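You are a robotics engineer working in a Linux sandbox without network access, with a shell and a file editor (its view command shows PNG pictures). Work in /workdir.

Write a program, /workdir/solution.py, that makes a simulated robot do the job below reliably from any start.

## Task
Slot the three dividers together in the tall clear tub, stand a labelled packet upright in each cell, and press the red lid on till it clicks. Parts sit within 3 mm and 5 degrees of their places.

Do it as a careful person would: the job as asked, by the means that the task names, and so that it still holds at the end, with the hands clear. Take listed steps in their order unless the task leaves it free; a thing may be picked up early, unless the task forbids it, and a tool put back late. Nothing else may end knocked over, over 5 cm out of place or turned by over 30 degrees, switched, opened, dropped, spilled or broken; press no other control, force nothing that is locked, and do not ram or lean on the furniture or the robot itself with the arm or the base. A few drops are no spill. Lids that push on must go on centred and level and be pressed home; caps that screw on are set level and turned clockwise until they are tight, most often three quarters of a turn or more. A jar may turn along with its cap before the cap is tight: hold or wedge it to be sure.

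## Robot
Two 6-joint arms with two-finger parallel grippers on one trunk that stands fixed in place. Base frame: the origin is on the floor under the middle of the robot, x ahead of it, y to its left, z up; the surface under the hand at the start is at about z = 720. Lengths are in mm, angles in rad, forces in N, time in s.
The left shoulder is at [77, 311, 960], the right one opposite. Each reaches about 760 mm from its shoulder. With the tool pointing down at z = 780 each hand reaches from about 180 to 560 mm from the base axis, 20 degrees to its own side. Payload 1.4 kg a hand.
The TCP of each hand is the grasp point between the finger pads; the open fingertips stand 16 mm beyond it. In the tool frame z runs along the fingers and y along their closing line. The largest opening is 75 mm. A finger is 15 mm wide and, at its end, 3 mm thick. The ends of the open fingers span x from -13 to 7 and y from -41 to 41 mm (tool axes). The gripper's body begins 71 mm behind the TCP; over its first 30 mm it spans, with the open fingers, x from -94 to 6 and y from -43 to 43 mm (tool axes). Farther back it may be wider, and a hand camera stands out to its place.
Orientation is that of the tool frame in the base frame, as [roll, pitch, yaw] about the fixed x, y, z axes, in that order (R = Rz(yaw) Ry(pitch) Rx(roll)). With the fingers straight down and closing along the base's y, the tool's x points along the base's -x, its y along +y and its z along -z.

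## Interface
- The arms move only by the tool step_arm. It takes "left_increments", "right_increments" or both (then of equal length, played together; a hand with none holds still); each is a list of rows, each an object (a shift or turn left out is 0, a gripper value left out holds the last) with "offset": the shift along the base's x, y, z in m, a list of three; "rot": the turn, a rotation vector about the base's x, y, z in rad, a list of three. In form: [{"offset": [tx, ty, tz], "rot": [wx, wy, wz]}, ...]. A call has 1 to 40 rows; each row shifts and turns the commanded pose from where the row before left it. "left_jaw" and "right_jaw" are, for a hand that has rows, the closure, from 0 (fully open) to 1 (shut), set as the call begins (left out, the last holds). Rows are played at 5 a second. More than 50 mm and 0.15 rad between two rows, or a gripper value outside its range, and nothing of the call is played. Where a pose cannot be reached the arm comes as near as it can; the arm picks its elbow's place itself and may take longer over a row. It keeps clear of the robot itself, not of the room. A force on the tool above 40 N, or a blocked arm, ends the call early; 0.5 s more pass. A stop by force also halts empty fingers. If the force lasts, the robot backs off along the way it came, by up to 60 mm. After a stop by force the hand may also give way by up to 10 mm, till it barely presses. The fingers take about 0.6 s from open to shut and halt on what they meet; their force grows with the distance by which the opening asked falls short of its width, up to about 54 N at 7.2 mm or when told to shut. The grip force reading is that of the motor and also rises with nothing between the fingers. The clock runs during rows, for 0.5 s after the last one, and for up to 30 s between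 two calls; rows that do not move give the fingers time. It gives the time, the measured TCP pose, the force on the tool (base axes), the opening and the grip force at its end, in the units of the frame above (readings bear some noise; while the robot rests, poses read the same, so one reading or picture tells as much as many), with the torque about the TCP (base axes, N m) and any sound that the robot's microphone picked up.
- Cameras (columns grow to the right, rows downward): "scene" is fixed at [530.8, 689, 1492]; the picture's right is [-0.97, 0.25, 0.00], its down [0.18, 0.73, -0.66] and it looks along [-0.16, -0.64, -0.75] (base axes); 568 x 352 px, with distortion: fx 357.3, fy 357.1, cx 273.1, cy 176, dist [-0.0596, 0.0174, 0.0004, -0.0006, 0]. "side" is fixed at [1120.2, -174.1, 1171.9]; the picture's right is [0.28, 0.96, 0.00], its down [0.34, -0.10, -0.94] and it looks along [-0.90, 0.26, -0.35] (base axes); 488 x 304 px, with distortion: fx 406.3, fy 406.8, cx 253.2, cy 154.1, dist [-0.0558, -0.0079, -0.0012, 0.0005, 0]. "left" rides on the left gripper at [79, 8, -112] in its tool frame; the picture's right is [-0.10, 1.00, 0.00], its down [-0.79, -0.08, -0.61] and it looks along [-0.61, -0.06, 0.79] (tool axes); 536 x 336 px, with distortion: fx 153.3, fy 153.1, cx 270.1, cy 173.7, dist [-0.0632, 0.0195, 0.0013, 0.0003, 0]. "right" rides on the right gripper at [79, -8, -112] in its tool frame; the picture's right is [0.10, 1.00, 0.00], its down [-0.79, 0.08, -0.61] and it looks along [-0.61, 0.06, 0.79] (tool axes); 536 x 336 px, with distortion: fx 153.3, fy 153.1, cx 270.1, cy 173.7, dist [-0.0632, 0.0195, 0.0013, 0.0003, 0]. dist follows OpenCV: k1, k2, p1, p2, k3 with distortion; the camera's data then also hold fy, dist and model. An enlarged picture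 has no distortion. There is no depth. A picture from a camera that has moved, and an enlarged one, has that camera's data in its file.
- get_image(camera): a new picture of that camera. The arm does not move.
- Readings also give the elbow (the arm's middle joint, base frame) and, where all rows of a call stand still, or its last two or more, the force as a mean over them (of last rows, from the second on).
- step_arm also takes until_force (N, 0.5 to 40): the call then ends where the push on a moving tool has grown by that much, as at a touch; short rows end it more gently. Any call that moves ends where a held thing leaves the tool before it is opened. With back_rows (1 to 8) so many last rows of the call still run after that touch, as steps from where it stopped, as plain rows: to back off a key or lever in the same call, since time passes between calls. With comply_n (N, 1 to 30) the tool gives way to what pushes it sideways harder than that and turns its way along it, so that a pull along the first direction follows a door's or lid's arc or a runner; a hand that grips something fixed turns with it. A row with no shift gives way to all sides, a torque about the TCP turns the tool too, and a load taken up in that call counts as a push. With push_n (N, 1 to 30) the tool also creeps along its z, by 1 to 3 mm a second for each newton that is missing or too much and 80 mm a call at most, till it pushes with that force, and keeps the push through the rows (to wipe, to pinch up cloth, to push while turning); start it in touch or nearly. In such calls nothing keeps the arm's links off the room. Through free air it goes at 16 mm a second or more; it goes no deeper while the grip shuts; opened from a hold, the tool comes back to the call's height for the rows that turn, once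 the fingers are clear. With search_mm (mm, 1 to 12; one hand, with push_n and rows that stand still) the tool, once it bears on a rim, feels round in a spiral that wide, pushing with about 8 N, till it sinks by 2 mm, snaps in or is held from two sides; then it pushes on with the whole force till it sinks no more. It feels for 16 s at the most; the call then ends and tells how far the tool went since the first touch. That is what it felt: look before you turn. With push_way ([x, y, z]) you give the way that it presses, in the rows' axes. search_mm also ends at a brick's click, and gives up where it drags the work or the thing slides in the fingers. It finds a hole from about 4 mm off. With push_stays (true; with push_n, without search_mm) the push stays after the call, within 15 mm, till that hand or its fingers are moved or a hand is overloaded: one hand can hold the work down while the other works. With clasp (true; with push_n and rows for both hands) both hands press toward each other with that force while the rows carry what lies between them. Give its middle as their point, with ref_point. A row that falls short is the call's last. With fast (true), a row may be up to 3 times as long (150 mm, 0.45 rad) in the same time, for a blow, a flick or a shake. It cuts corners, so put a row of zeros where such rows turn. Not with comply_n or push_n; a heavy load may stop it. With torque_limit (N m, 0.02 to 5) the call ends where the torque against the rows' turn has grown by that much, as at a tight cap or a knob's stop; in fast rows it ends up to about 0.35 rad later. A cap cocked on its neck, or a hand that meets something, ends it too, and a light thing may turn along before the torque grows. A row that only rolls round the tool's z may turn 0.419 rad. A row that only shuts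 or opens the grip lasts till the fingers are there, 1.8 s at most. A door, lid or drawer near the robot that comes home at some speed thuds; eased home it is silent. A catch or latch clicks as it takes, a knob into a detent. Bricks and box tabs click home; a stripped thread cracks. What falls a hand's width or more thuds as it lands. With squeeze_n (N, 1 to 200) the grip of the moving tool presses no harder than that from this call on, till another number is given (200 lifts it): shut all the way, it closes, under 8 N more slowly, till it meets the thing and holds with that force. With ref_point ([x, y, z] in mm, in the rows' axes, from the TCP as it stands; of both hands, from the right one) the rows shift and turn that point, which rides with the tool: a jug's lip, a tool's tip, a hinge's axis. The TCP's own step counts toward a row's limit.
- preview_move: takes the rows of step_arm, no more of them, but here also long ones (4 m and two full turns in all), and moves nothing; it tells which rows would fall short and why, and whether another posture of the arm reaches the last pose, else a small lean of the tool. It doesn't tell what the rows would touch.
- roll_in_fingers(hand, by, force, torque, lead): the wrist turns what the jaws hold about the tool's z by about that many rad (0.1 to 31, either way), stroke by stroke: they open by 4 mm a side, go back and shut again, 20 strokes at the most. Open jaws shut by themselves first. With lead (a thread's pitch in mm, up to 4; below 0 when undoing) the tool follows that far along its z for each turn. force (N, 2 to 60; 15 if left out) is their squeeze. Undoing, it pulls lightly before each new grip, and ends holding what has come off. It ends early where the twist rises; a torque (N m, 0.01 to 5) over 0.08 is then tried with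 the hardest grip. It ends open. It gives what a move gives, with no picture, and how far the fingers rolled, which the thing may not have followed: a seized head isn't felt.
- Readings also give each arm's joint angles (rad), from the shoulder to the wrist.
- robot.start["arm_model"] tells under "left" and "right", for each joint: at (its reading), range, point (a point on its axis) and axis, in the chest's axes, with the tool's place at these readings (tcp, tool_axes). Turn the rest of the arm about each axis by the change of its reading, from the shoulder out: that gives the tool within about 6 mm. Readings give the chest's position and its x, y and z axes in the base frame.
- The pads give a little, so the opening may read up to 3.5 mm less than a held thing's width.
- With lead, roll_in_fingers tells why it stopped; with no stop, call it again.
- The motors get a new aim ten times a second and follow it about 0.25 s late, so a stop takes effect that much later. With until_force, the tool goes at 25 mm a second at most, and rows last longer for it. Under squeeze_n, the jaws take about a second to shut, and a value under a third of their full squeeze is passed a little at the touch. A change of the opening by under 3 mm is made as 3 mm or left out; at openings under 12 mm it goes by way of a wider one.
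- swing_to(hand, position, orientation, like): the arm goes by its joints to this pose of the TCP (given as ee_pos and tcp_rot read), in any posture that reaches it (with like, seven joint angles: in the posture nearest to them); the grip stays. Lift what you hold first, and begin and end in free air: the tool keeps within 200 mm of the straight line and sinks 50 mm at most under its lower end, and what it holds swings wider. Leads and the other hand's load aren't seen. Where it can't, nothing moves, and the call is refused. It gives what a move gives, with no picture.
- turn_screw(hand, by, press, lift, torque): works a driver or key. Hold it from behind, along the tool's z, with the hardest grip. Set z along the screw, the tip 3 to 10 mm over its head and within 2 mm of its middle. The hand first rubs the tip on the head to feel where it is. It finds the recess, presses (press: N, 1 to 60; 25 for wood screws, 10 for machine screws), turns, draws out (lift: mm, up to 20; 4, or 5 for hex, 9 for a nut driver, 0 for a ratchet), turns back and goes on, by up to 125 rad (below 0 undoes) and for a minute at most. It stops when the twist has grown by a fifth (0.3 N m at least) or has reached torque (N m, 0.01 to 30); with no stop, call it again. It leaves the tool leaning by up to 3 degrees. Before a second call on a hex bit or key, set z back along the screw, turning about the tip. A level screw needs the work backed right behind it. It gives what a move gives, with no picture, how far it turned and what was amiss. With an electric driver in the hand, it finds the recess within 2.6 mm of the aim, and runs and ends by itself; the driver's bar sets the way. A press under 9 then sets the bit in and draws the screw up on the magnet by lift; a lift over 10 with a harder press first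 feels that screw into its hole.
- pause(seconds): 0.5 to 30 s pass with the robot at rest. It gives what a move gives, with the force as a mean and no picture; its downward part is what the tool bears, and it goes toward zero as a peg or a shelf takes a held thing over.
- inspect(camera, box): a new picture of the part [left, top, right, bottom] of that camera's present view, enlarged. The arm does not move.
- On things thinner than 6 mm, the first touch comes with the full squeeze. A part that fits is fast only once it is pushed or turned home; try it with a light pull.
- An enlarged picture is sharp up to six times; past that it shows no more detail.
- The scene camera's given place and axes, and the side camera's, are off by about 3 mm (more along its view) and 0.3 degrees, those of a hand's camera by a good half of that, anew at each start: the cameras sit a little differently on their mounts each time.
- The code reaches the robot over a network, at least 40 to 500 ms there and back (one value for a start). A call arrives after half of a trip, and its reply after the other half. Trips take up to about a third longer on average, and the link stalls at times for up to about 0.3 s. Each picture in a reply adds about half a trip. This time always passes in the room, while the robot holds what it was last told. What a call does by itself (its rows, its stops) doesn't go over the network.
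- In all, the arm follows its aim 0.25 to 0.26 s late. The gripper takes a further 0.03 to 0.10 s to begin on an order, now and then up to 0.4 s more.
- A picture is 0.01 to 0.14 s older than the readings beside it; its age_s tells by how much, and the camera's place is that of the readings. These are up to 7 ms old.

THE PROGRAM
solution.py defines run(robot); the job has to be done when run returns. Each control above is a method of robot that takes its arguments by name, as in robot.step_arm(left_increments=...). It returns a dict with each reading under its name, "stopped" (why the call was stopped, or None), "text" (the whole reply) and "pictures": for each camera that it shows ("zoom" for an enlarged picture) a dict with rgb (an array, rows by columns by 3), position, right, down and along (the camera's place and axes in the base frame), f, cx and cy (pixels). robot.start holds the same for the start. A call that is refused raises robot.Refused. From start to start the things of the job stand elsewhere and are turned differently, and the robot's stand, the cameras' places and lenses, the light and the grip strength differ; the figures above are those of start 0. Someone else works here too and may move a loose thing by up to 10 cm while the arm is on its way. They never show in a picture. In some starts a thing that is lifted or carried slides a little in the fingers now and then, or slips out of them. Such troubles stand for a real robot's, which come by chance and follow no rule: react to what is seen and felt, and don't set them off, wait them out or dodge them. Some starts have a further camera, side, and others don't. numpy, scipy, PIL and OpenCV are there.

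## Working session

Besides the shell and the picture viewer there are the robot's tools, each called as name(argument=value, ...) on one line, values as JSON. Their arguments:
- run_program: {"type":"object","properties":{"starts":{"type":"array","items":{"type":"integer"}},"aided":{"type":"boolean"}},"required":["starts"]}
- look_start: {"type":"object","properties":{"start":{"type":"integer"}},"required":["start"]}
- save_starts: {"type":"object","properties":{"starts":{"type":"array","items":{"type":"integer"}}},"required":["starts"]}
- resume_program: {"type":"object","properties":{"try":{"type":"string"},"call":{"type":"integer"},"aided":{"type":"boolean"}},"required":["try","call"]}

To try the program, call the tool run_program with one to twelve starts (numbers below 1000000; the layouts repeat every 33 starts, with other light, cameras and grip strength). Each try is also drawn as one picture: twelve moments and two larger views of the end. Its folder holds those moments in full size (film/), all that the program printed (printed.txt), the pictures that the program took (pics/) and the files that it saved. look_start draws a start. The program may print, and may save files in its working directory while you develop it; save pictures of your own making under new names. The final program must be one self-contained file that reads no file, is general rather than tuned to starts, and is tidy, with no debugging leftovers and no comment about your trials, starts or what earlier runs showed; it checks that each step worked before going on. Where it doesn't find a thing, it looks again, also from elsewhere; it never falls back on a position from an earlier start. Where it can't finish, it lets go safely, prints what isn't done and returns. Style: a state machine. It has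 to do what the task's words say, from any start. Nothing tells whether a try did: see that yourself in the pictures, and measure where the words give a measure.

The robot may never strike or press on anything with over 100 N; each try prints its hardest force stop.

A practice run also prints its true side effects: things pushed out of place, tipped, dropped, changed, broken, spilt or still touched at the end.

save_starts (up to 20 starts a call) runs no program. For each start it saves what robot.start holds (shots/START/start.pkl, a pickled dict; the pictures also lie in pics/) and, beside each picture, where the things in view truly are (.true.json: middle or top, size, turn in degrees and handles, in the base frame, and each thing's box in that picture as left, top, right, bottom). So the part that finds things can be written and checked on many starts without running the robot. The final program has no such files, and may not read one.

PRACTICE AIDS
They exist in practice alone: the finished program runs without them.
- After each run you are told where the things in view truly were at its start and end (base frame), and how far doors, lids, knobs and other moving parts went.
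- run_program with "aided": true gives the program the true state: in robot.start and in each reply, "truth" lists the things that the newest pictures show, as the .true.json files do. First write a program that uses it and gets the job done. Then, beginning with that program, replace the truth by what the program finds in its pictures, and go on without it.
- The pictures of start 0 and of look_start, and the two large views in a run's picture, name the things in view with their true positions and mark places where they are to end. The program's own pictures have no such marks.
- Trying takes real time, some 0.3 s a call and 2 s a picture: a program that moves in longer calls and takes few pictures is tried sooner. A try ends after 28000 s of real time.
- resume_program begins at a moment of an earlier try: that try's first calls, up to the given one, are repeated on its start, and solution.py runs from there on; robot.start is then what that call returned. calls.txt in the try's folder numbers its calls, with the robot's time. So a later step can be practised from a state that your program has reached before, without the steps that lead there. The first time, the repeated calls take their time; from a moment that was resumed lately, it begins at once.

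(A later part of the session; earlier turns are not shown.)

View /workdir/runs/045_start261/film.png

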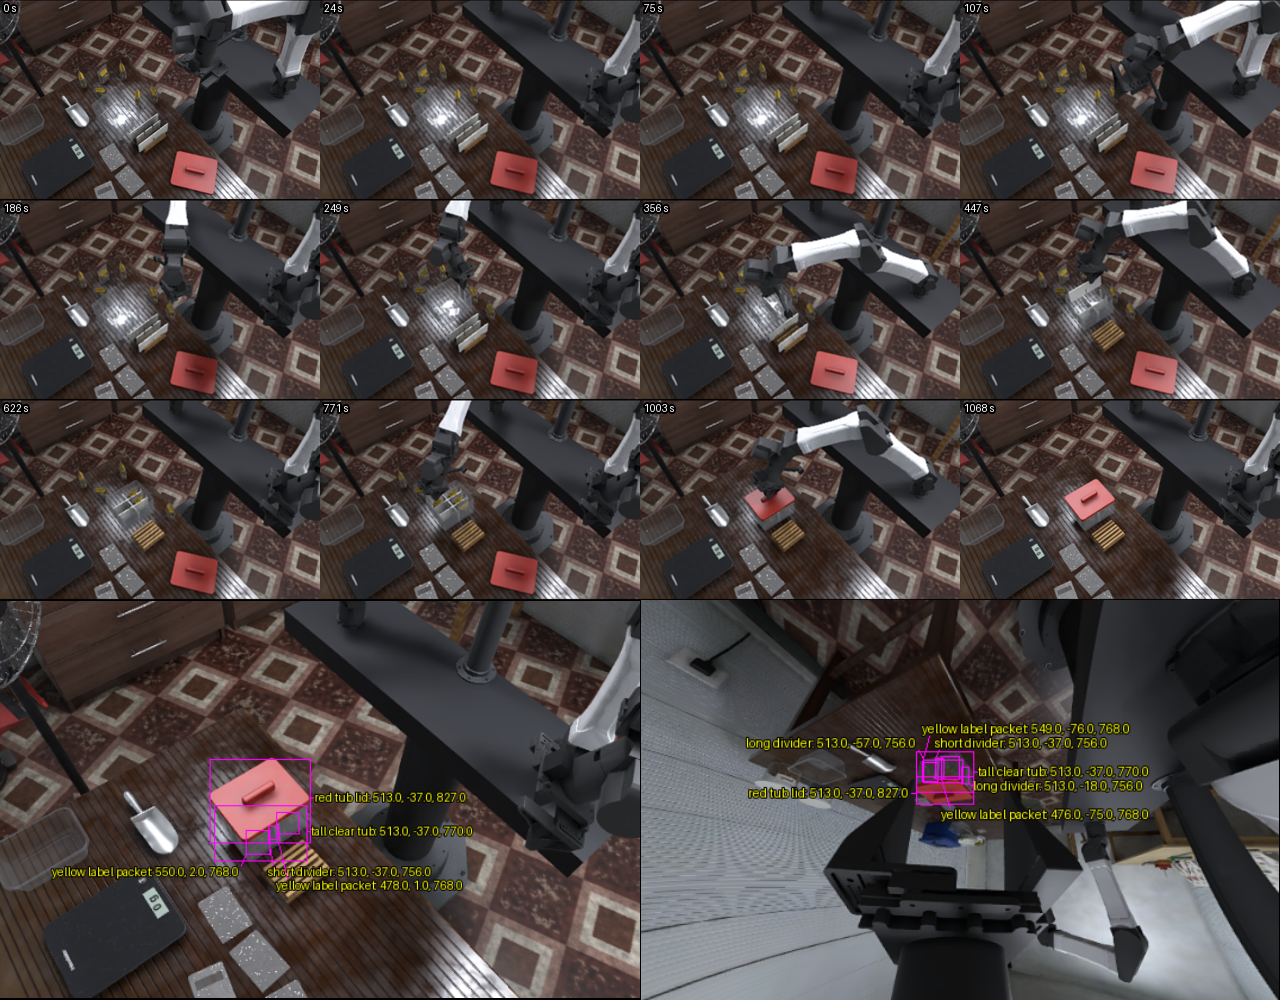

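run_program(starts=[269,270,271,272,273,274,275,276,277,278,279])

```text
start 269: the program ran to its end; ended at 922 s after 610 calls; force stops 0; side effects: none; picture: runs/046_start269/film.png
truly, at the start (base frame, mm): tall clear tub middle [423.0, -42.0, 770.0], turned 0.0 degrees; short divider middle [461.0, 98.0, 766.0], turned 2.0 degrees; long divider middle [460.0, 126.0, 766.0], turned 2.0 degrees; long divider middle [462.0, 70.0, 766.0], turned 2.0 degrees; yellow label packet middle [351.0, 121.0, 764.0], turned -89.0 degrees; yellow label packet middle [535.0, -69.0, 764.0], turned 97.0 degrees; yellow label packet middle [393.0, -269.0, 764.0], turned 33.0 degrees; yellow label packet middle [497.0, -267.0, 764.0], turned -11.0 degrees; yellow label packet middle [583.0, 22.0, 765.0], turned -110.0 degrees; yellow label packet middle [489.0, -177.0, 764.0], turned -122.0 degrees; red tub lid middle [440.0, 250.0, 736.0], turned 90.0 degrees; divider rest middle [461.0, 98.0, 734.0], turned -88.0 degrees; small zip bag middle [630.0, 192.0, 722.0]; small zip bag middle [635.0, 302.0, 722.0]; small zip bag middle [632.0, 82.0, 722.0]; flour scoop middle [650.0, -180.0, 736.0], turned -86.0 degrees
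truly, at the end (base frame, mm): tall clear tub middle [419.0, -42.0, 770.0], turned 0.0 degrees; short divider middle [419.0, -42.0, 756.0], turned -90.0 degrees; long divider middle [420.0, -22.0, 756.0], turned 0.0 degrees; long divider middle [420.0, -62.0, 756.0], turned 0.0 degrees; yellow label packet middle [383.0, -3.0, 768.0], turned 0.0 degrees; yellow label packet middle [456.0, -2.0, 768.0], turned 0.0 degrees; yellow label packet middle [384.0, -41.0, 768.0], turned 0.0 degrees; yellow label packet middle [385.0, -82.0, 768.0], turned 1.0 degrees; yellow label packet middle [454.0, -42.0, 768.0], turned -179.0 degrees; yellow label packet middle [455.0, -81.0, 768.0], turned -180.0 degrees; red tub lid middle [419.0, -42.0, 827.0], turned 0.0 degrees; divider rest middle [461.0, 98.0, 734.0], turned -88.0 degrees
truly, parts that move: kitchen scale tare button slides from 0 (shut) to 2 (open) mm: -0 at the start, -0 to -0 on the way, -0 at the end
Done: three dividers and six packets are in the tub, and the lid has clicked home.

start 270: the program ran to its end; ended at 1106 s after 854 calls; force stops 0; side effects: none; picture: runs/046_start270/film.png
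truly, at the start (base frame, mm): tall clear tub middle [520.0, -137.0, 770.0], turned -79.0 degrees; short divider middle [442.0, 8.0, 766.0], turned -6.0 degrees; long divider middle [445.0, 36.0, 766.0], turned -6.0 degrees; long divider middle [439.0, -20.0, 766.0], turned -6.0 degrees; yellow label packet middle [529.0, -250.0, 764.0], turned 179.0 degrees; yellow label packet middle [400.0, -137.0, 764.0], turned -142.0 degrees; yellow label packet middle [387.0, -368.0, 764.0], turned 84.0 degrees; yellow label packet middle [447.0, -384.0, 764.0], turned -93.0 degrees; yellow label packet middle [565.0, -380.0, 764.0], turned 24.0 degrees; yellow label packet middle [445.0, -278.0, 764.0], turned 138.0 degrees; red tub lid middle [536.0, 209.0, 738.0], turned -20.0 degrees
truly, at the end (base frame, mm): tall clear tub middle [448.0, -119.0, 770.0], turned 165.0 degrees; short divider middle [448.0, -119.0, 756.0], turned 75.0 degrees; long divider middle [452.0, -100.0, 756.0], turned -15.0 degrees; long divider middle [444.0, -137.0, 756.0], turned -15.0 degrees; yellow label packet middle [482.0, -128.0, 768.0], turned 165.0 degrees; yellow label packet middle [424.0, -71.0, 768.0], turned 165.0 degrees; yellow label packet middle [473.0, -165.0, 768.0], turned -15.0 degrees; yellow label packet middle [414.0, -109.0, 768.0], turned -15.0 degrees; yellow label packet middle [493.0, -91.0, 768.0], turned -15.0 degrees; yellow label packet middle [403.0, -148.0, 768.0], turned 165.0 degrees; red tub lid middle [448.0, -119.0, 827.0], turned -15.0 degrees
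truly, parts that move: kitchen scale tare button slides from 0 (shut) to 2 (open) mm: -0 at the start, -0 to -0 on the way, -0 at the end
Done: three dividers and six packets are in the tub, and the lid has clicked home.

start 271: the program ran to its end; ended at 837 s after 702 calls; force stops 0; side effects: none; picture: runs/046_start271/film.png
truly, at the start (base frame, mm): tall clear tub middle [401.0, -151.0, 770.0], turned 75.0 degrees; short divider middle [441.0, 13.0, 766.0], turned 1.0 degrees; long divider middle [441.0, 41.0, 766.0], turned 1.0 degrees; long divider middle [442.0, -15.0, 766.0], turned 1.0 degrees; yellow label packet middle [360.0, -356.0, 764.0], turned -96.0 degrees; yellow label packet middle [307.0, -299.0, 764.0], turned -70.0 degrees; yellow label packet middle [527.0, -80.0, 764.0], turned 50.0 degrees; yellow label packet middle [483.0, -353.0, 764.0], turned 107.0 degrees; yellow label packet middle [499.0, -280.0, 764.0], turned 179.0 degrees; yellow label packet middle [515.0, -189.0, 764.0], turned -107.0 degrees; red tub lid middle [490.0, 238.0, 736.0], turned 64.0 degrees; flour scoop middle [600.0, -280.0, 736.0], turned -86.0 degrees; divider rest middle [441.0, 13.0, 734.0], turned -89.0 degrees; small zip bag middle [583.0, -18.0, 722.0]
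truly, at the end (base frame, mm): tall clear tub middle [399.0, -151.0, 770.0], turned 76.0 degrees; short divider middle [399.0, -151.0, 756.0], turned -14.0 degrees; long divider middle [379.0, -146.0, 756.0], turned 76.0 degrees; long divider middle [417.0, -156.0, 756.0], turned 76.0 degrees; yellow label packet middle [370.0, -108.0, 768.0], turned -104.0 degrees; yellow label packet middle [351.0, -177.0, 768.0], turned 75.0 degrees; yellow label packet middle [407.0, -117.0, 768.0], turned 76.0 degrees; yellow label packet middle [445.0, -127.0, 768.0], turned -104.0 degrees; yellow label packet middle [426.0, -197.0, 768.0], turned -105.0 degrees; yellow label packet middle [389.0, -187.0, 768.0], turned -104.0 degrees; red tub lid middle [399.0, -151.0, 827.0], turned -104.0 degrees; flour scoop middle [600.0, -280.0, 736.0], turned -86.0 degrees
truly, parts that move: kitchen scale tare button slides from 0 (shut) to 2 (open) mm: -0 at the start, -0 to -0 on the way, -0 at the end
Done: three dividers and six packets are in the tub, and the lid has clicked home.

start 272: the program ran to its end; ended at 928 s after 708 calls; force stops 0; side effects: none; picture: runs/046_start272/film.png
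truly, at the start (base frame, mm): tall clear tub middle [521.0, -98.0, 770.0], turned -97.0 degrees; short divider middle [447.0, 61.0, 766.0], turned 14.0 degrees; long divider middle [440.0, 88.0, 766.0], turned 14.0 degrees; long divider middle [453.0, 33.0, 766.0], turned 14.0 degrees; yellow label packet middle [359.0, -68.0, 764.0], turned -64.0 degrees; yellow label packet middle [435.0, -230.0, 764.0], turned 114.0 degrees; yellow label packet middle [358.0, -288.0, 764.0], turned 95.0 degrees; yellow label packet middle [457.0, -323.0, 764.0], turned 54.0 degrees; yellow label packet middle [572.0, -249.0, 764.0], turned -102.0 degrees; yellow label packet middle [519.0, -316.0, 764.0], turned 85.0 degrees; red tub lid middle [544.0, 241.0, 738.0], turned 36.0 degrees
truly, at the end (base frame, mm): tall clear tub middle [488.0, -96.0, 770.0], turned 164.0 degrees; short divider middle [488.0, -96.0, 756.0], turned 74.0 degrees; long divider middle [494.0, -77.0, 756.0], turned -15.0 degrees; long divider middle [484.0, -115.0, 756.0], turned -16.0 degrees; yellow label packet middle [524.0, -106.0, 768.0], turned 164.0 degrees; yellow label packet middle [466.0, -49.0, 768.0], turned 165.0 degrees; yellow label packet middle [454.0, -87.0, 768.0], turned -16.0 degrees; yellow label packet middle [443.0, -125.0, 768.0], turned -15.0 degrees; yellow label packet middle [534.0, -69.0, 768.0], turned 164.0 degrees; yellow label packet middle [513.0, -144.0, 768.0], turned -16.0 degrees; red tub lid middle [488.0, -96.0, 827.0], turned -16.0 degrees; divider rest middle [447.0, 61.0, 734.0], turned -76.0 degrees
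truly, parts that move: kitchen scale tare button slides from 0 (shut) to 2 (open) mm: -0 at the start, -0 to -0 on the way, -0 at the end
Done: three dividers and six packets are in the tub, and the lid has clicked home.

start 273: the program ran to its end; ended at 830 s after 647 calls; force stops 0; side effects: none; picture: runs/046_start273/film.png
truly, at the start (base frame, mm): tall clear tub middle [513.0, -121.0, 770.0], turned -75.0 degrees; short divider middle [443.0, 37.0, 766.0], turned 16.0 degrees; long divider middle [435.0, 64.0, 766.0], turned 16.0 degrees; long divider middle [451.0, 10.0, 766.0], turned 16.0 degrees; yellow label packet middle [398.0, -342.0, 764.0], turned 116.0 degrees; yellow label packet middle [529.0, -351.0, 764.0], turned -7.0 degrees; yellow label packet middle [375.0, -268.0, 764.0], turned -30.0 degrees; yellow label packet middle [380.0, -121.0, 764.0], turned -68.0 degrees; yellow label packet middle [554.0, -263.0, 764.0], turned -101.0 degrees; yellow label packet middle [613.0, -406.0, 764.0], turned 14.0 degrees; red tub lid middle [453.0, 242.0, 736.0], turned -30.0 degrees; divider rest middle [443.0, 37.0, 734.0], turned -74.0 degrees; flour scoop middle [650.0, -280.0, 736.0], turned -86.0 degrees
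truly, at the end (base frame, mm): tall clear tub middle [499.0, -87.0, 770.0], turned 0.0 degrees; short divider middle [499.0, -88.0, 756.0], turned 90.0 degrees; long divider middle [499.0, -107.0, 756.0], turned 0.0 degrees; long divider middle [499.0, -68.0, 756.0], turned 0.0 degrees; yellow label packet middle [464.0, -87.0, 768.0], turned -180.0 degrees; yellow label packet middle [463.0, -48.0, 768.0], turned 0.0 degrees; yellow label packet middle [464.0, -127.0, 768.0], turned 0.0 degrees; yellow label packet middle [535.0, -127.0, 768.0], turned -180.0 degrees; yellow label packet middle [536.0, -49.0, 768.0], turned 180.0 degrees; yellow label packet middle [535.0, -89.0, 768.0], turned 0.0 degrees; red tub lid middle [499.0, -87.0, 827.0], turned 0.0 degrees
truly, parts that move: kitchen scale tare button slides from 0 (shut) to 2 (open) mm: -0 at the start, -0 to -0 on the way, -0 at the end
Done: three dividers and six packets are in the tub, and the lid has clicked home.

start 274: the program ran to its end; ended at 851 s after 658 calls; force stops 0; side effects: none; picture: runs/046_start274/film.png
truly, at the start (base frame, mm): tall clear tub middle [410.0, 3.0, 770.0], turned -84.0 degrees; short divider middle [451.0, 158.0, 766.0], turned -1.0 degrees; long divider middle [452.0, 186.0, 766.0], turned -1.0 degrees; long divider middle [450.0, 130.0, 766.0], turned -1.0 degrees; yellow label packet middle [333.0, 161.0, 764.0], turned 14.0 degrees; yellow label packet middle [430.0, -189.0, 764.0], turned 57.0 degrees; yellow label packet middle [357.0, -179.0, 764.0], turned -168.0 degrees; yellow label packet middle [319.0, -294.0, 764.0], turned -159.0 degrees; yellow label packet middle [596.0, 2.0, 764.0], turned 64.0 degrees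; yellow label packet middle [303.0, -108.0, 764.0], turned 121.0 degrees; red tub lid middle [524.0, 306.0, 738.0], turned -82.0 degrees; divider rest middle [451.0, 158.0, 734.0], turned -91.0 degrees; small zip bag middle [562.0, 176.0, 722.0]; flour scoop middle [600.0, -180.0, 736.0], turned -86.0 degrees; small zip bag middle [594.0, 301.0, 722.0]; small zip bag middle [580.0, 79.0, 722.0]
truly, at the end (base frame, mm): tall clear tub middle [407.0, 5.0, 770.0], turned -84.0 degrees; short divider middle [407.0, 5.0, 756.0], turned 6.0 degrees; long divider middle [387.0, 3.0, 756.0], turned -84.0 degrees; long divider middle [427.0, 6.0, 756.0], turned -84.0 degrees; yellow label packet middle [363.0, 37.0, 768.0], turned -84.0 degrees; yellow label packet middle [410.0, -30.0, 768.0], turned 96.0 degrees; yellow label packet middle [371.0, -34.0, 768.0], turned -84.0 degrees; yellow label packet middle [449.0, -26.0, 768.0], turned -84.0 degrees; yellow label packet middle [404.0, 40.0, 768.0], turned 96.0 degrees; yellow label packet middle [443.0, 46.0, 768.0], turned 96.0 degrees; red tub lid middle [407.0, 5.0, 827.0], turned 96.0 degrees; divider rest middle [451.0, 159.0, 734.0], turned -91.0 degrees; small zip bag middle [594.0, 301.0, 722.0]; small zip bag middle [562.0, 177.0, 722.0]
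truly, parts that move: kitchen scale tare button slides from 0 (shut) to 2 (open) mm: -0 at the start, -0 to -0 on the way, -0 at the end
Done: three dividers and six packets are in the tub, and the lid has clicked home.

start 275: the program ran to its end; ended at 1131 s after 720 calls; force stops 0; side effects: none; picture: runs/046_start275/film.png
truly, at the start (base frame, mm): tall clear tub middle [466.0, -37.0, 770.0], turned -110.0 degrees; short divider middle [437.0, 122.0, 766.0], turned 0.0 degrees; long divider middle [437.0, 150.0, 766.0], turned 0.0 degrees; long divider middle [437.0, 94.0, 766.0], turned 0.0 degrees; yellow label packet middle [315.0, -131.0, 764.0], turned -153.0 degrees; yellow label packet middle [322.0, 19.0, 764.0], turned 149.0 degrees; yellow label packet middle [329.0, -309.0, 764.0], turned 127.0 degrees; yellow label packet middle [429.0, -267.0, 764.0], turned 61.0 degrees; yellow label packet middle [472.0, -192.0, 764.0], turned -155.0 degrees; yellow label packet middle [338.0, -230.0, 764.0], turned -166.0 degrees; red tub lid middle [403.0, 365.0, 736.0], turned -132.0 degrees; divider rest middle [437.0, 122.0, 734.0], turned -90.0 degrees; flour scoop middle [600.0, -180.0, 736.0], turned -86.0 degrees; small zip bag middle [582.0, 82.0, 722.0]; small zip bag middle [580.0, 192.0, 722.0]; kitchen scale tare button middle [674.0, -65.0, 739.0], slid to -0.0 (shut 0.0, open 2.0)
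truly, at the end (base frame, mm): tall clear tub middle [464.0, -36.0, 770.0], turned -109.0 degrees; short divider middle [464.0, -36.0, 756.0], turned -19.0 degrees; long divider middle [445.0, -29.0, 756.0], turned -109.0 degrees; long divider middle [482.0, -41.0, 756.0], turned 71.0 degrees; yellow label packet middle [438.0, 10.0, 768.0], turned -109.0 degrees; yellow label packet middle [475.0, -3.0, 768.0], turned -109.0 degrees; yellow label packet middle [413.0, -57.0, 768.0], turned -110.0 degrees; yellow label packet middle [512.0, -15.0, 768.0], turned 71.0 degrees; yellow label packet middle [488.0, -84.0, 768.0], turned -109.0 degrees; yellow label packet middle [452.0, -69.0, 768.0], turned -109.0 degrees; red tub lid middle [464.0, -36.0, 827.0], turned 71.0 degrees; divider rest middle [437.0, 122.0, 734.0], turned -89.0 degrees; small zip bag middle [585.0, 302.0, 722.0]
truly, parts that move: kitchen scale tare button slides from 0 (shut) to 2 (open) mm: -0 at the start, -0 to -0 on the way, -0 at the end
Done: three dividers and six packets are in the tub, and the lid has clicked home.

start 276: the program ran to its end; ended at 1199 s after 830 calls; force stops 0; side effects: none; picture: runs/046_start276/film.png
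truly, at the start (base frame, mm): tall clear tub middle [549.0, -18.0, 770.0], turned -101.0 degrees; short divider middle [525.0, 149.0, 766.0], turned 2.0 degrees; long divider middle [524.0, 177.0, 766.0], turned 2.0 degrees; long divider middle [526.0, 121.0, 766.0], turned 2.0 degrees; yellow label packet middle [409.0, 129.0, 764.0], turned 169.0 degrees; yellow label packet middle [426.0, -136.0, 764.0], turned -12.0 degrees; yellow label packet middle [503.0, -172.0, 764.0], turned -136.0 degrees; yellow label packet middle [408.0, 56.0, 764.0], turned -101.0 degrees; yellow label packet middle [425.0, -211.0, 764.0], turned -12.0 degrees; yellow label packet middle [437.0, -31.0, 764.0], turned -72.0 degrees; red tub lid middle [581.0, 285.0, 738.0], turned -7.0 degrees
truly, at the end (base frame, mm): tall clear tub middle [495.0, -6.0, 770.0], turned 166.0 degrees; short divider middle [495.0, -7.0, 756.0], turned -104.0 degrees; long divider middle [500.0, 12.0, 756.0], turned -14.0 degrees; long divider middle [491.0, -26.0, 756.0], turned -14.0 degrees; yellow label packet middle [530.0, -14.0, 768.0], turned 166.0 degrees; yellow label packet middle [460.0, 1.0, 768.0], turned -14.0 degrees; yellow label packet middle [450.0, -36.0, 768.0], turned 166.0 degrees; yellow label packet middle [469.0, 39.0, 768.0], turned -14.0 degrees; yellow label packet middle [520.0, -54.0, 768.0], turned -15.0 degrees; yellow label packet middle [539.0, 21.0, 768.0], turned -15.0 degrees; red tub lid middle [495.0, -6.0, 827.0], turned -15.0 degrees; divider rest middle [525.0, 149.0, 734.0], turned -88.0 degrees
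truly, parts that move: kitchen scale tare button slides from 0 (shut) to 2 (open) mm: -0 at the start, -0 to -0 on the way, -0 at the end
Done: three dividers and six packets are in the tub, and the lid has clicked home.

start 277: the program ran to its end; ended at 1014 s after 817 calls; force stops 0; side effects: none; picture: runs/046_start277/film.png
truly, at the start (base frame, mm): tall clear tub middle [490.0, -85.0, 770.0], turned -90.0 degrees; short divider middle [570.0, 81.0, 766.0], turned 14.0 degrees; long divider middle [563.0, 108.0, 766.0], turned 14.0 degrees; long divider middle [577.0, 54.0, 766.0], turned 14.0 degrees; yellow label packet middle [375.0, -232.0, 764.0], turned 127.0 degrees; yellow label packet middle [505.0, -222.0, 764.0], turned 170.0 degrees; yellow label packet middle [374.0, -37.0, 764.0], turned 175.0 degrees; yellow label packet middle [469.0, -317.0, 764.0], turned -30.0 degrees; yellow label packet middle [358.0, -328.0, 764.0], turned 154.0 degrees; yellow label packet middle [370.0, -121.0, 764.0], turned 82.0 degrees; red tub lid middle [500.0, 275.0, 736.0], turned -19.0 degrees; divider rest middle [570.0, 81.0, 734.0], turned -76.0 degrees; flour scoop middle [650.0, -230.0, 736.0], turned -86.0 degrees
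truly, at the end (base frame, mm): tall clear tub middle [483.0, -81.0, 770.0], turned -89.0 degrees; short divider middle [484.0, -82.0, 756.0], turned 2.0 degrees; long divider middle [503.0, -81.0, 756.0], turned -88.0 degrees; long divider middle [464.0, -82.0, 756.0], turned -89.0 degrees; yellow label packet middle [445.0, -119.0, 768.0], turned -89.0 degrees; yellow label packet middle [524.0, -116.0, 768.0], turned -88.0 degrees; yellow label packet middle [483.0, -46.0, 768.0], turned -88.0 degrees; yellow label packet middle [483.0, -117.0, 768.0], turned 91.0 degrees; yellow label packet middle [522.0, -46.0, 768.0], turned -88.0 degrees; yellow label packet middle [444.0, -47.0, 768.0], turned 91.0 degrees; red tub lid middle [483.0, -81.0, 827.0], turned -88.0 degrees
truly, parts that move: kitchen scale tare button slides from 0 (shut) to 2 (open) mm: -0 at the start, -0 to -0 on the way, -0 at the end
Done: three dividers and six packets are in the tub, and the lid has clicked home.

start 278: the program ran to its end; ended at 976 s after 796 calls; force stops 0; side effects: none; picture: runs/046_start278/film.png
truly, at the start (base frame, mm): tall clear tub middle [528.0, -144.0, 770.0], turned -100.0 degrees; short divider middle [523.0, 37.0, 766.0], turned 22.0 degrees; long divider middle [513.0, 63.0, 766.0], turned 22.0 degrees; long divider middle [533.0, 11.0, 766.0], turned 22.0 degrees; yellow label packet middle [410.0, -144.0, 764.0], turned 64.0 degrees; yellow label packet middle [396.0, 11.0, 764.0], turned -124.0 degrees; yellow label packet middle [565.0, -298.0, 764.0], turned -48.0 degrees; yellow label packet middle [456.0, -368.0, 764.0], turned -79.0 degrees; yellow label packet middle [399.0, -371.0, 764.0], turned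 -96.0 degrees; yellow label packet middle [441.0, -290.0, 764.0], turned 49.0 degrees; red tub lid middle [568.0, 249.0, 736.0], turned -106.0 degrees; divider rest middle [523.0, 37.0, 734.0], turned -68.0 degrees
truly, at the end (base frame, mm): tall clear tub middle [526.0, -144.0, 770.0], turned -100.0 degrees; short divider middle [526.0, -143.0, 756.0], turned -10.0 degrees; long divider middle [545.0, -147.0, 756.0], turned 80.0 degrees; long divider middle [507.0, -140.0, 756.0], turned 80.0 degrees; yellow label packet middle [493.0, -104.0, 768.0], turned 80.0 degrees; yellow label packet middle [482.0, -172.0, 768.0], turned -99.0 degrees; yellow label packet middle [571.0, -115.0, 768.0], turned 80.0 degrees; yellow label packet middle [520.0, -179.0, 768.0], turned 80.0 degrees; yellow label packet middle [532.0, -109.0, 768.0], turned 80.0 degrees; yellow label packet middle [559.0, -184.0, 768.0], turned 80.0 degrees; red tub lid middle [526.0, -144.0, 827.0], turned -100.0 degrees
truly, parts that move: kitchen scale tare button slides from 0 (shut) to 2 (open) mm: -0 at the start, -0 to -0 on the way, -0 at the end
Done: three dividers and six packets are in the tub, and the lid has clicked home.

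start 279: the program ran to its end; ended at 884 s after 658 calls; force stops 0; side effects: none; picture: runs/046_start279/film.png
truly, at the start (base frame, mm): tall clear tub middle [440.0, -85.0, 770.0], turned -90.0 degrees; short divider middle [502.0, 53.0, 766.0], turned -8.0 degrees; long divider middle [506.0, 81.0, 766.0], turned -8.0 degrees; long divider middle [498.0, 25.0, 766.0], turned -8.0 degrees; yellow label packet middle [321.0, -239.0, 764.0], turned -101.0 degrees; yellow label packet middle [310.0, -361.0, 764.0], turned -17.0 degrees; yellow label packet middle [492.0, -210.0, 764.0], turned 72.0 degrees; yellow label packet middle [386.0, -273.0, 764.0], turned -99.0 degrees; yellow label packet middle [312.0, -48.0, 764.0], turned -96.0 degrees; yellow label packet middle [458.0, -294.0, 764.0], turned 171.0 degrees; red tub lid middle [512.0, 246.0, 738.0], turned 79.0 degrees; small zip bag middle [592.0, 251.0, 722.0]; clear tub middle [651.0, 539.0, 747.0], turned -90.0 degrees
truly, at the end (base frame, mm): tall clear tub middle [439.0, -85.0, 770.0], turned -91.0 degrees; short divider middle [438.0, -85.0, 756.0], turned -1.0 degrees; long divider middle [419.0, -85.0, 756.0], turned -91.0 degrees; long divider middle [458.0, -85.0, 756.0], turned 89.0 degrees; yellow label packet middle [439.0, -49.0, 768.0], turned -91.0 degrees; yellow label packet middle [439.0, -120.0, 768.0], turned 89.0 degrees; yellow label packet middle [478.0, -51.0, 768.0], turned 90.0 degrees; yellow label packet middle [398.0, -50.0, 768.0], turned -91.0 degrees; yellow label packet middle [399.0, -120.0, 768.0], turned -91.0 degrees; yellow label packet middle [478.0, -121.0, 768.0], turned -91.0 degrees; red tub lid middle [439.0, -85.0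, 827.0], turned -91.0 degrees; small zip bag middle [593.0, 251.0, 722.0]; flour scoop middle [600.0, -230.0, 736.0], turned -86.0 degrees
truly, parts that move: kitchen scale tare button slides from 0 (shut) to 2 (open) mm: -0 at the start, -0 to -0 on the way, -0 at the end
Done: three dividers and six packets are in the tub, and the lid has clicked home.
```

```bash
cd /workdir && cmp solution.py old/final_d.py && echo same && cat measure.py && python3 measure.py <<'EOF'
269 419 -42 0 419 -42 -90 420 -22 0 420 -62 0 383 -3 0 456 -2 0 384 -41 0 385 -82 1 454 -42 -179 455 -81 -180 419 -42 0
270 448 -119 165 448 -119 75 452 -100 -15 444 -137 -15 482 -128 165 424 -71 165 473 -165 -15 414 -109 -15 493 -91 -15 403 -148 165 448 -119 -15
271 399 -151 76 399 -151 -14 379 -146 76 417 -156 76 370 -108 -104 351 -177 75 407 -117 76 445 -127 -104 426 -197 -105 389 -187 -104 399 -151 -104
272 488 -96 164 488 -96 74 494 -77 -15 484 -115 -16 524 -106 164 466 -49 165 454 -87 -16 443 -125 -15 534 -69 164 513 -144 -16 488 -96 -16
273 499 -87 0 499 -88 90 499 -107 0 499 -68 0 464 -87 -180 463 -48 0 464 -127 0 535 -127 -180 536 -49 180 535 -89 0 499 -87 0
274 407 5 -84 407 5 6 387 3 -84 427 6 -84 363 37 -84 410 -30 96 371 -34 -84 449 -26 -84 404 40 96 443 46 96 407 5 96
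275 464 -36 -109 464 -36 -19 445 -29 -109 482 -41 71 438 10 -109 475 -3 -109 413 -57 -110 512 -15 71 488 -84 -109 452 -69 -109 464 -36 71
276 495 -6 166 495 -7 -104 500 12 -14 491 -26 -14 530 -14 166 460 1 -14 450 -36 166 469 39 -14 520 -54 -15 539 21 -15 495 -6 -15
277 483 -81 -89 484 -82 2 503 -81 -88 464 -82 -89 445 -119 -89 524 -116 -88 483 -46 -88 483 -117 91 522 -46 -88 444 -47 91 483 -81 -88
278 526 -144 -100 526 -143 -10 545 -147 80 507 -140 80 493 -104 80 482 -172 -99 571 -115 80 520 -179 80 532 -109 80 559 -184 80 526 -144 -100
279 439 -85 -91 438 -85 -1 419 -85 -91 458 -85 89 439 -49 -91 439 -120 89 478 -51 90 398 -50 -91 399 -120 -91 478 -121 -91 439 -85 -91
EOF
```

```text
same
"""rows: start | tub x y yaw | short | long | long | 6 packets | lid  (x y yaw each)"""
import sys,numpy as np,math
S=[[(0,0)]]+[[(0,19.5),(0,-19.5)]]*2+[[(x,y) for x in(-35.75,35.75) for y in(-39,0,39)]]*6+[[(0,0)]]
for l in sys.stdin:
    v=l.split();A=np.array(v[1:],float).reshape(11,3);c=A[[0,1,2,3,10],:2].mean(0)
    yaw=A[0,2]+((A[[0,1,2,3,10],2]-A[0,2]+45)%90-45).mean();a=math.radians(yaw);R=np.array([[math.cos(a),math.sin(a)],[-math.sin(a),math.cos(a)]])
    E=[min((np.hypot(*(R@(p[:2]-c)-s)),s) for s in ss) for p,ss in zip(A[1:],S)]
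    print(v[0],'dividers %.1f'%max(e[0] for e in E[:3]),'packets',' '.join('%.1f'%e[0] for e in E[3:9]),'cells',len({e[1] for e in E[3:9]}),'lid %.1f'%E[9][0],'turn %.1f'%np.abs((A[1:,2]-yaw+45)%90-45).max())
269 dividers 0.8 packets 0.6 1.3 1.1 1.7 1.1 0.1 cells 6 lid 0.4 turn 1.0
270 dividers 1.2 packets 0.5 1.0 0.9 0.8 0.7 0.9 cells 6 lid 0.2 turn 0.0
271 dividers 0.7 packets 1.3 1.3 0.7 1.3 2.6 1.6 cells 6 lid 0.4 turn 1.0
272 dividers 0.9 packets 1.2 1.4 0.7 1.3 1.0 1.1 cells 6 lid 0.4 turn 0.8
273 dividers 0.6 packets 0.9 0.5 1.0 0.6 1.4 1.6 cells 6 lid 0.4 turn 0.0
274 dividers 1.0 packets 1.6 1.1 1.3 0.9 0.8 1.8 cells 6 lid 0.2 turn 0.0
275 dividers 1.0 packets 1.1 1.3 2.3 0.6 2.2 0.4 cells 6 lid 0.4 turn 1.0
276 dividers 0.8 packets 1.4 1.3 1.0 1.5 0.9 1.5 cells 6 lid 0.6 turn 0.8
277 dividers 0.8 packets 0.9 0.6 0.7 1.4 1.6 0.6 cells 6 lid 0.6 turn 0.6
278 dividers 0.6 packets 2.5 0.6 0.4 0.3 0.6 1.8 cells 6 lid 0.4 turn 1.0
279 dividers 0.6 packets 0.3 1.3 1.1 2.6 0.1 1.1 cells 6 lid 0.4 turn 1.0
```

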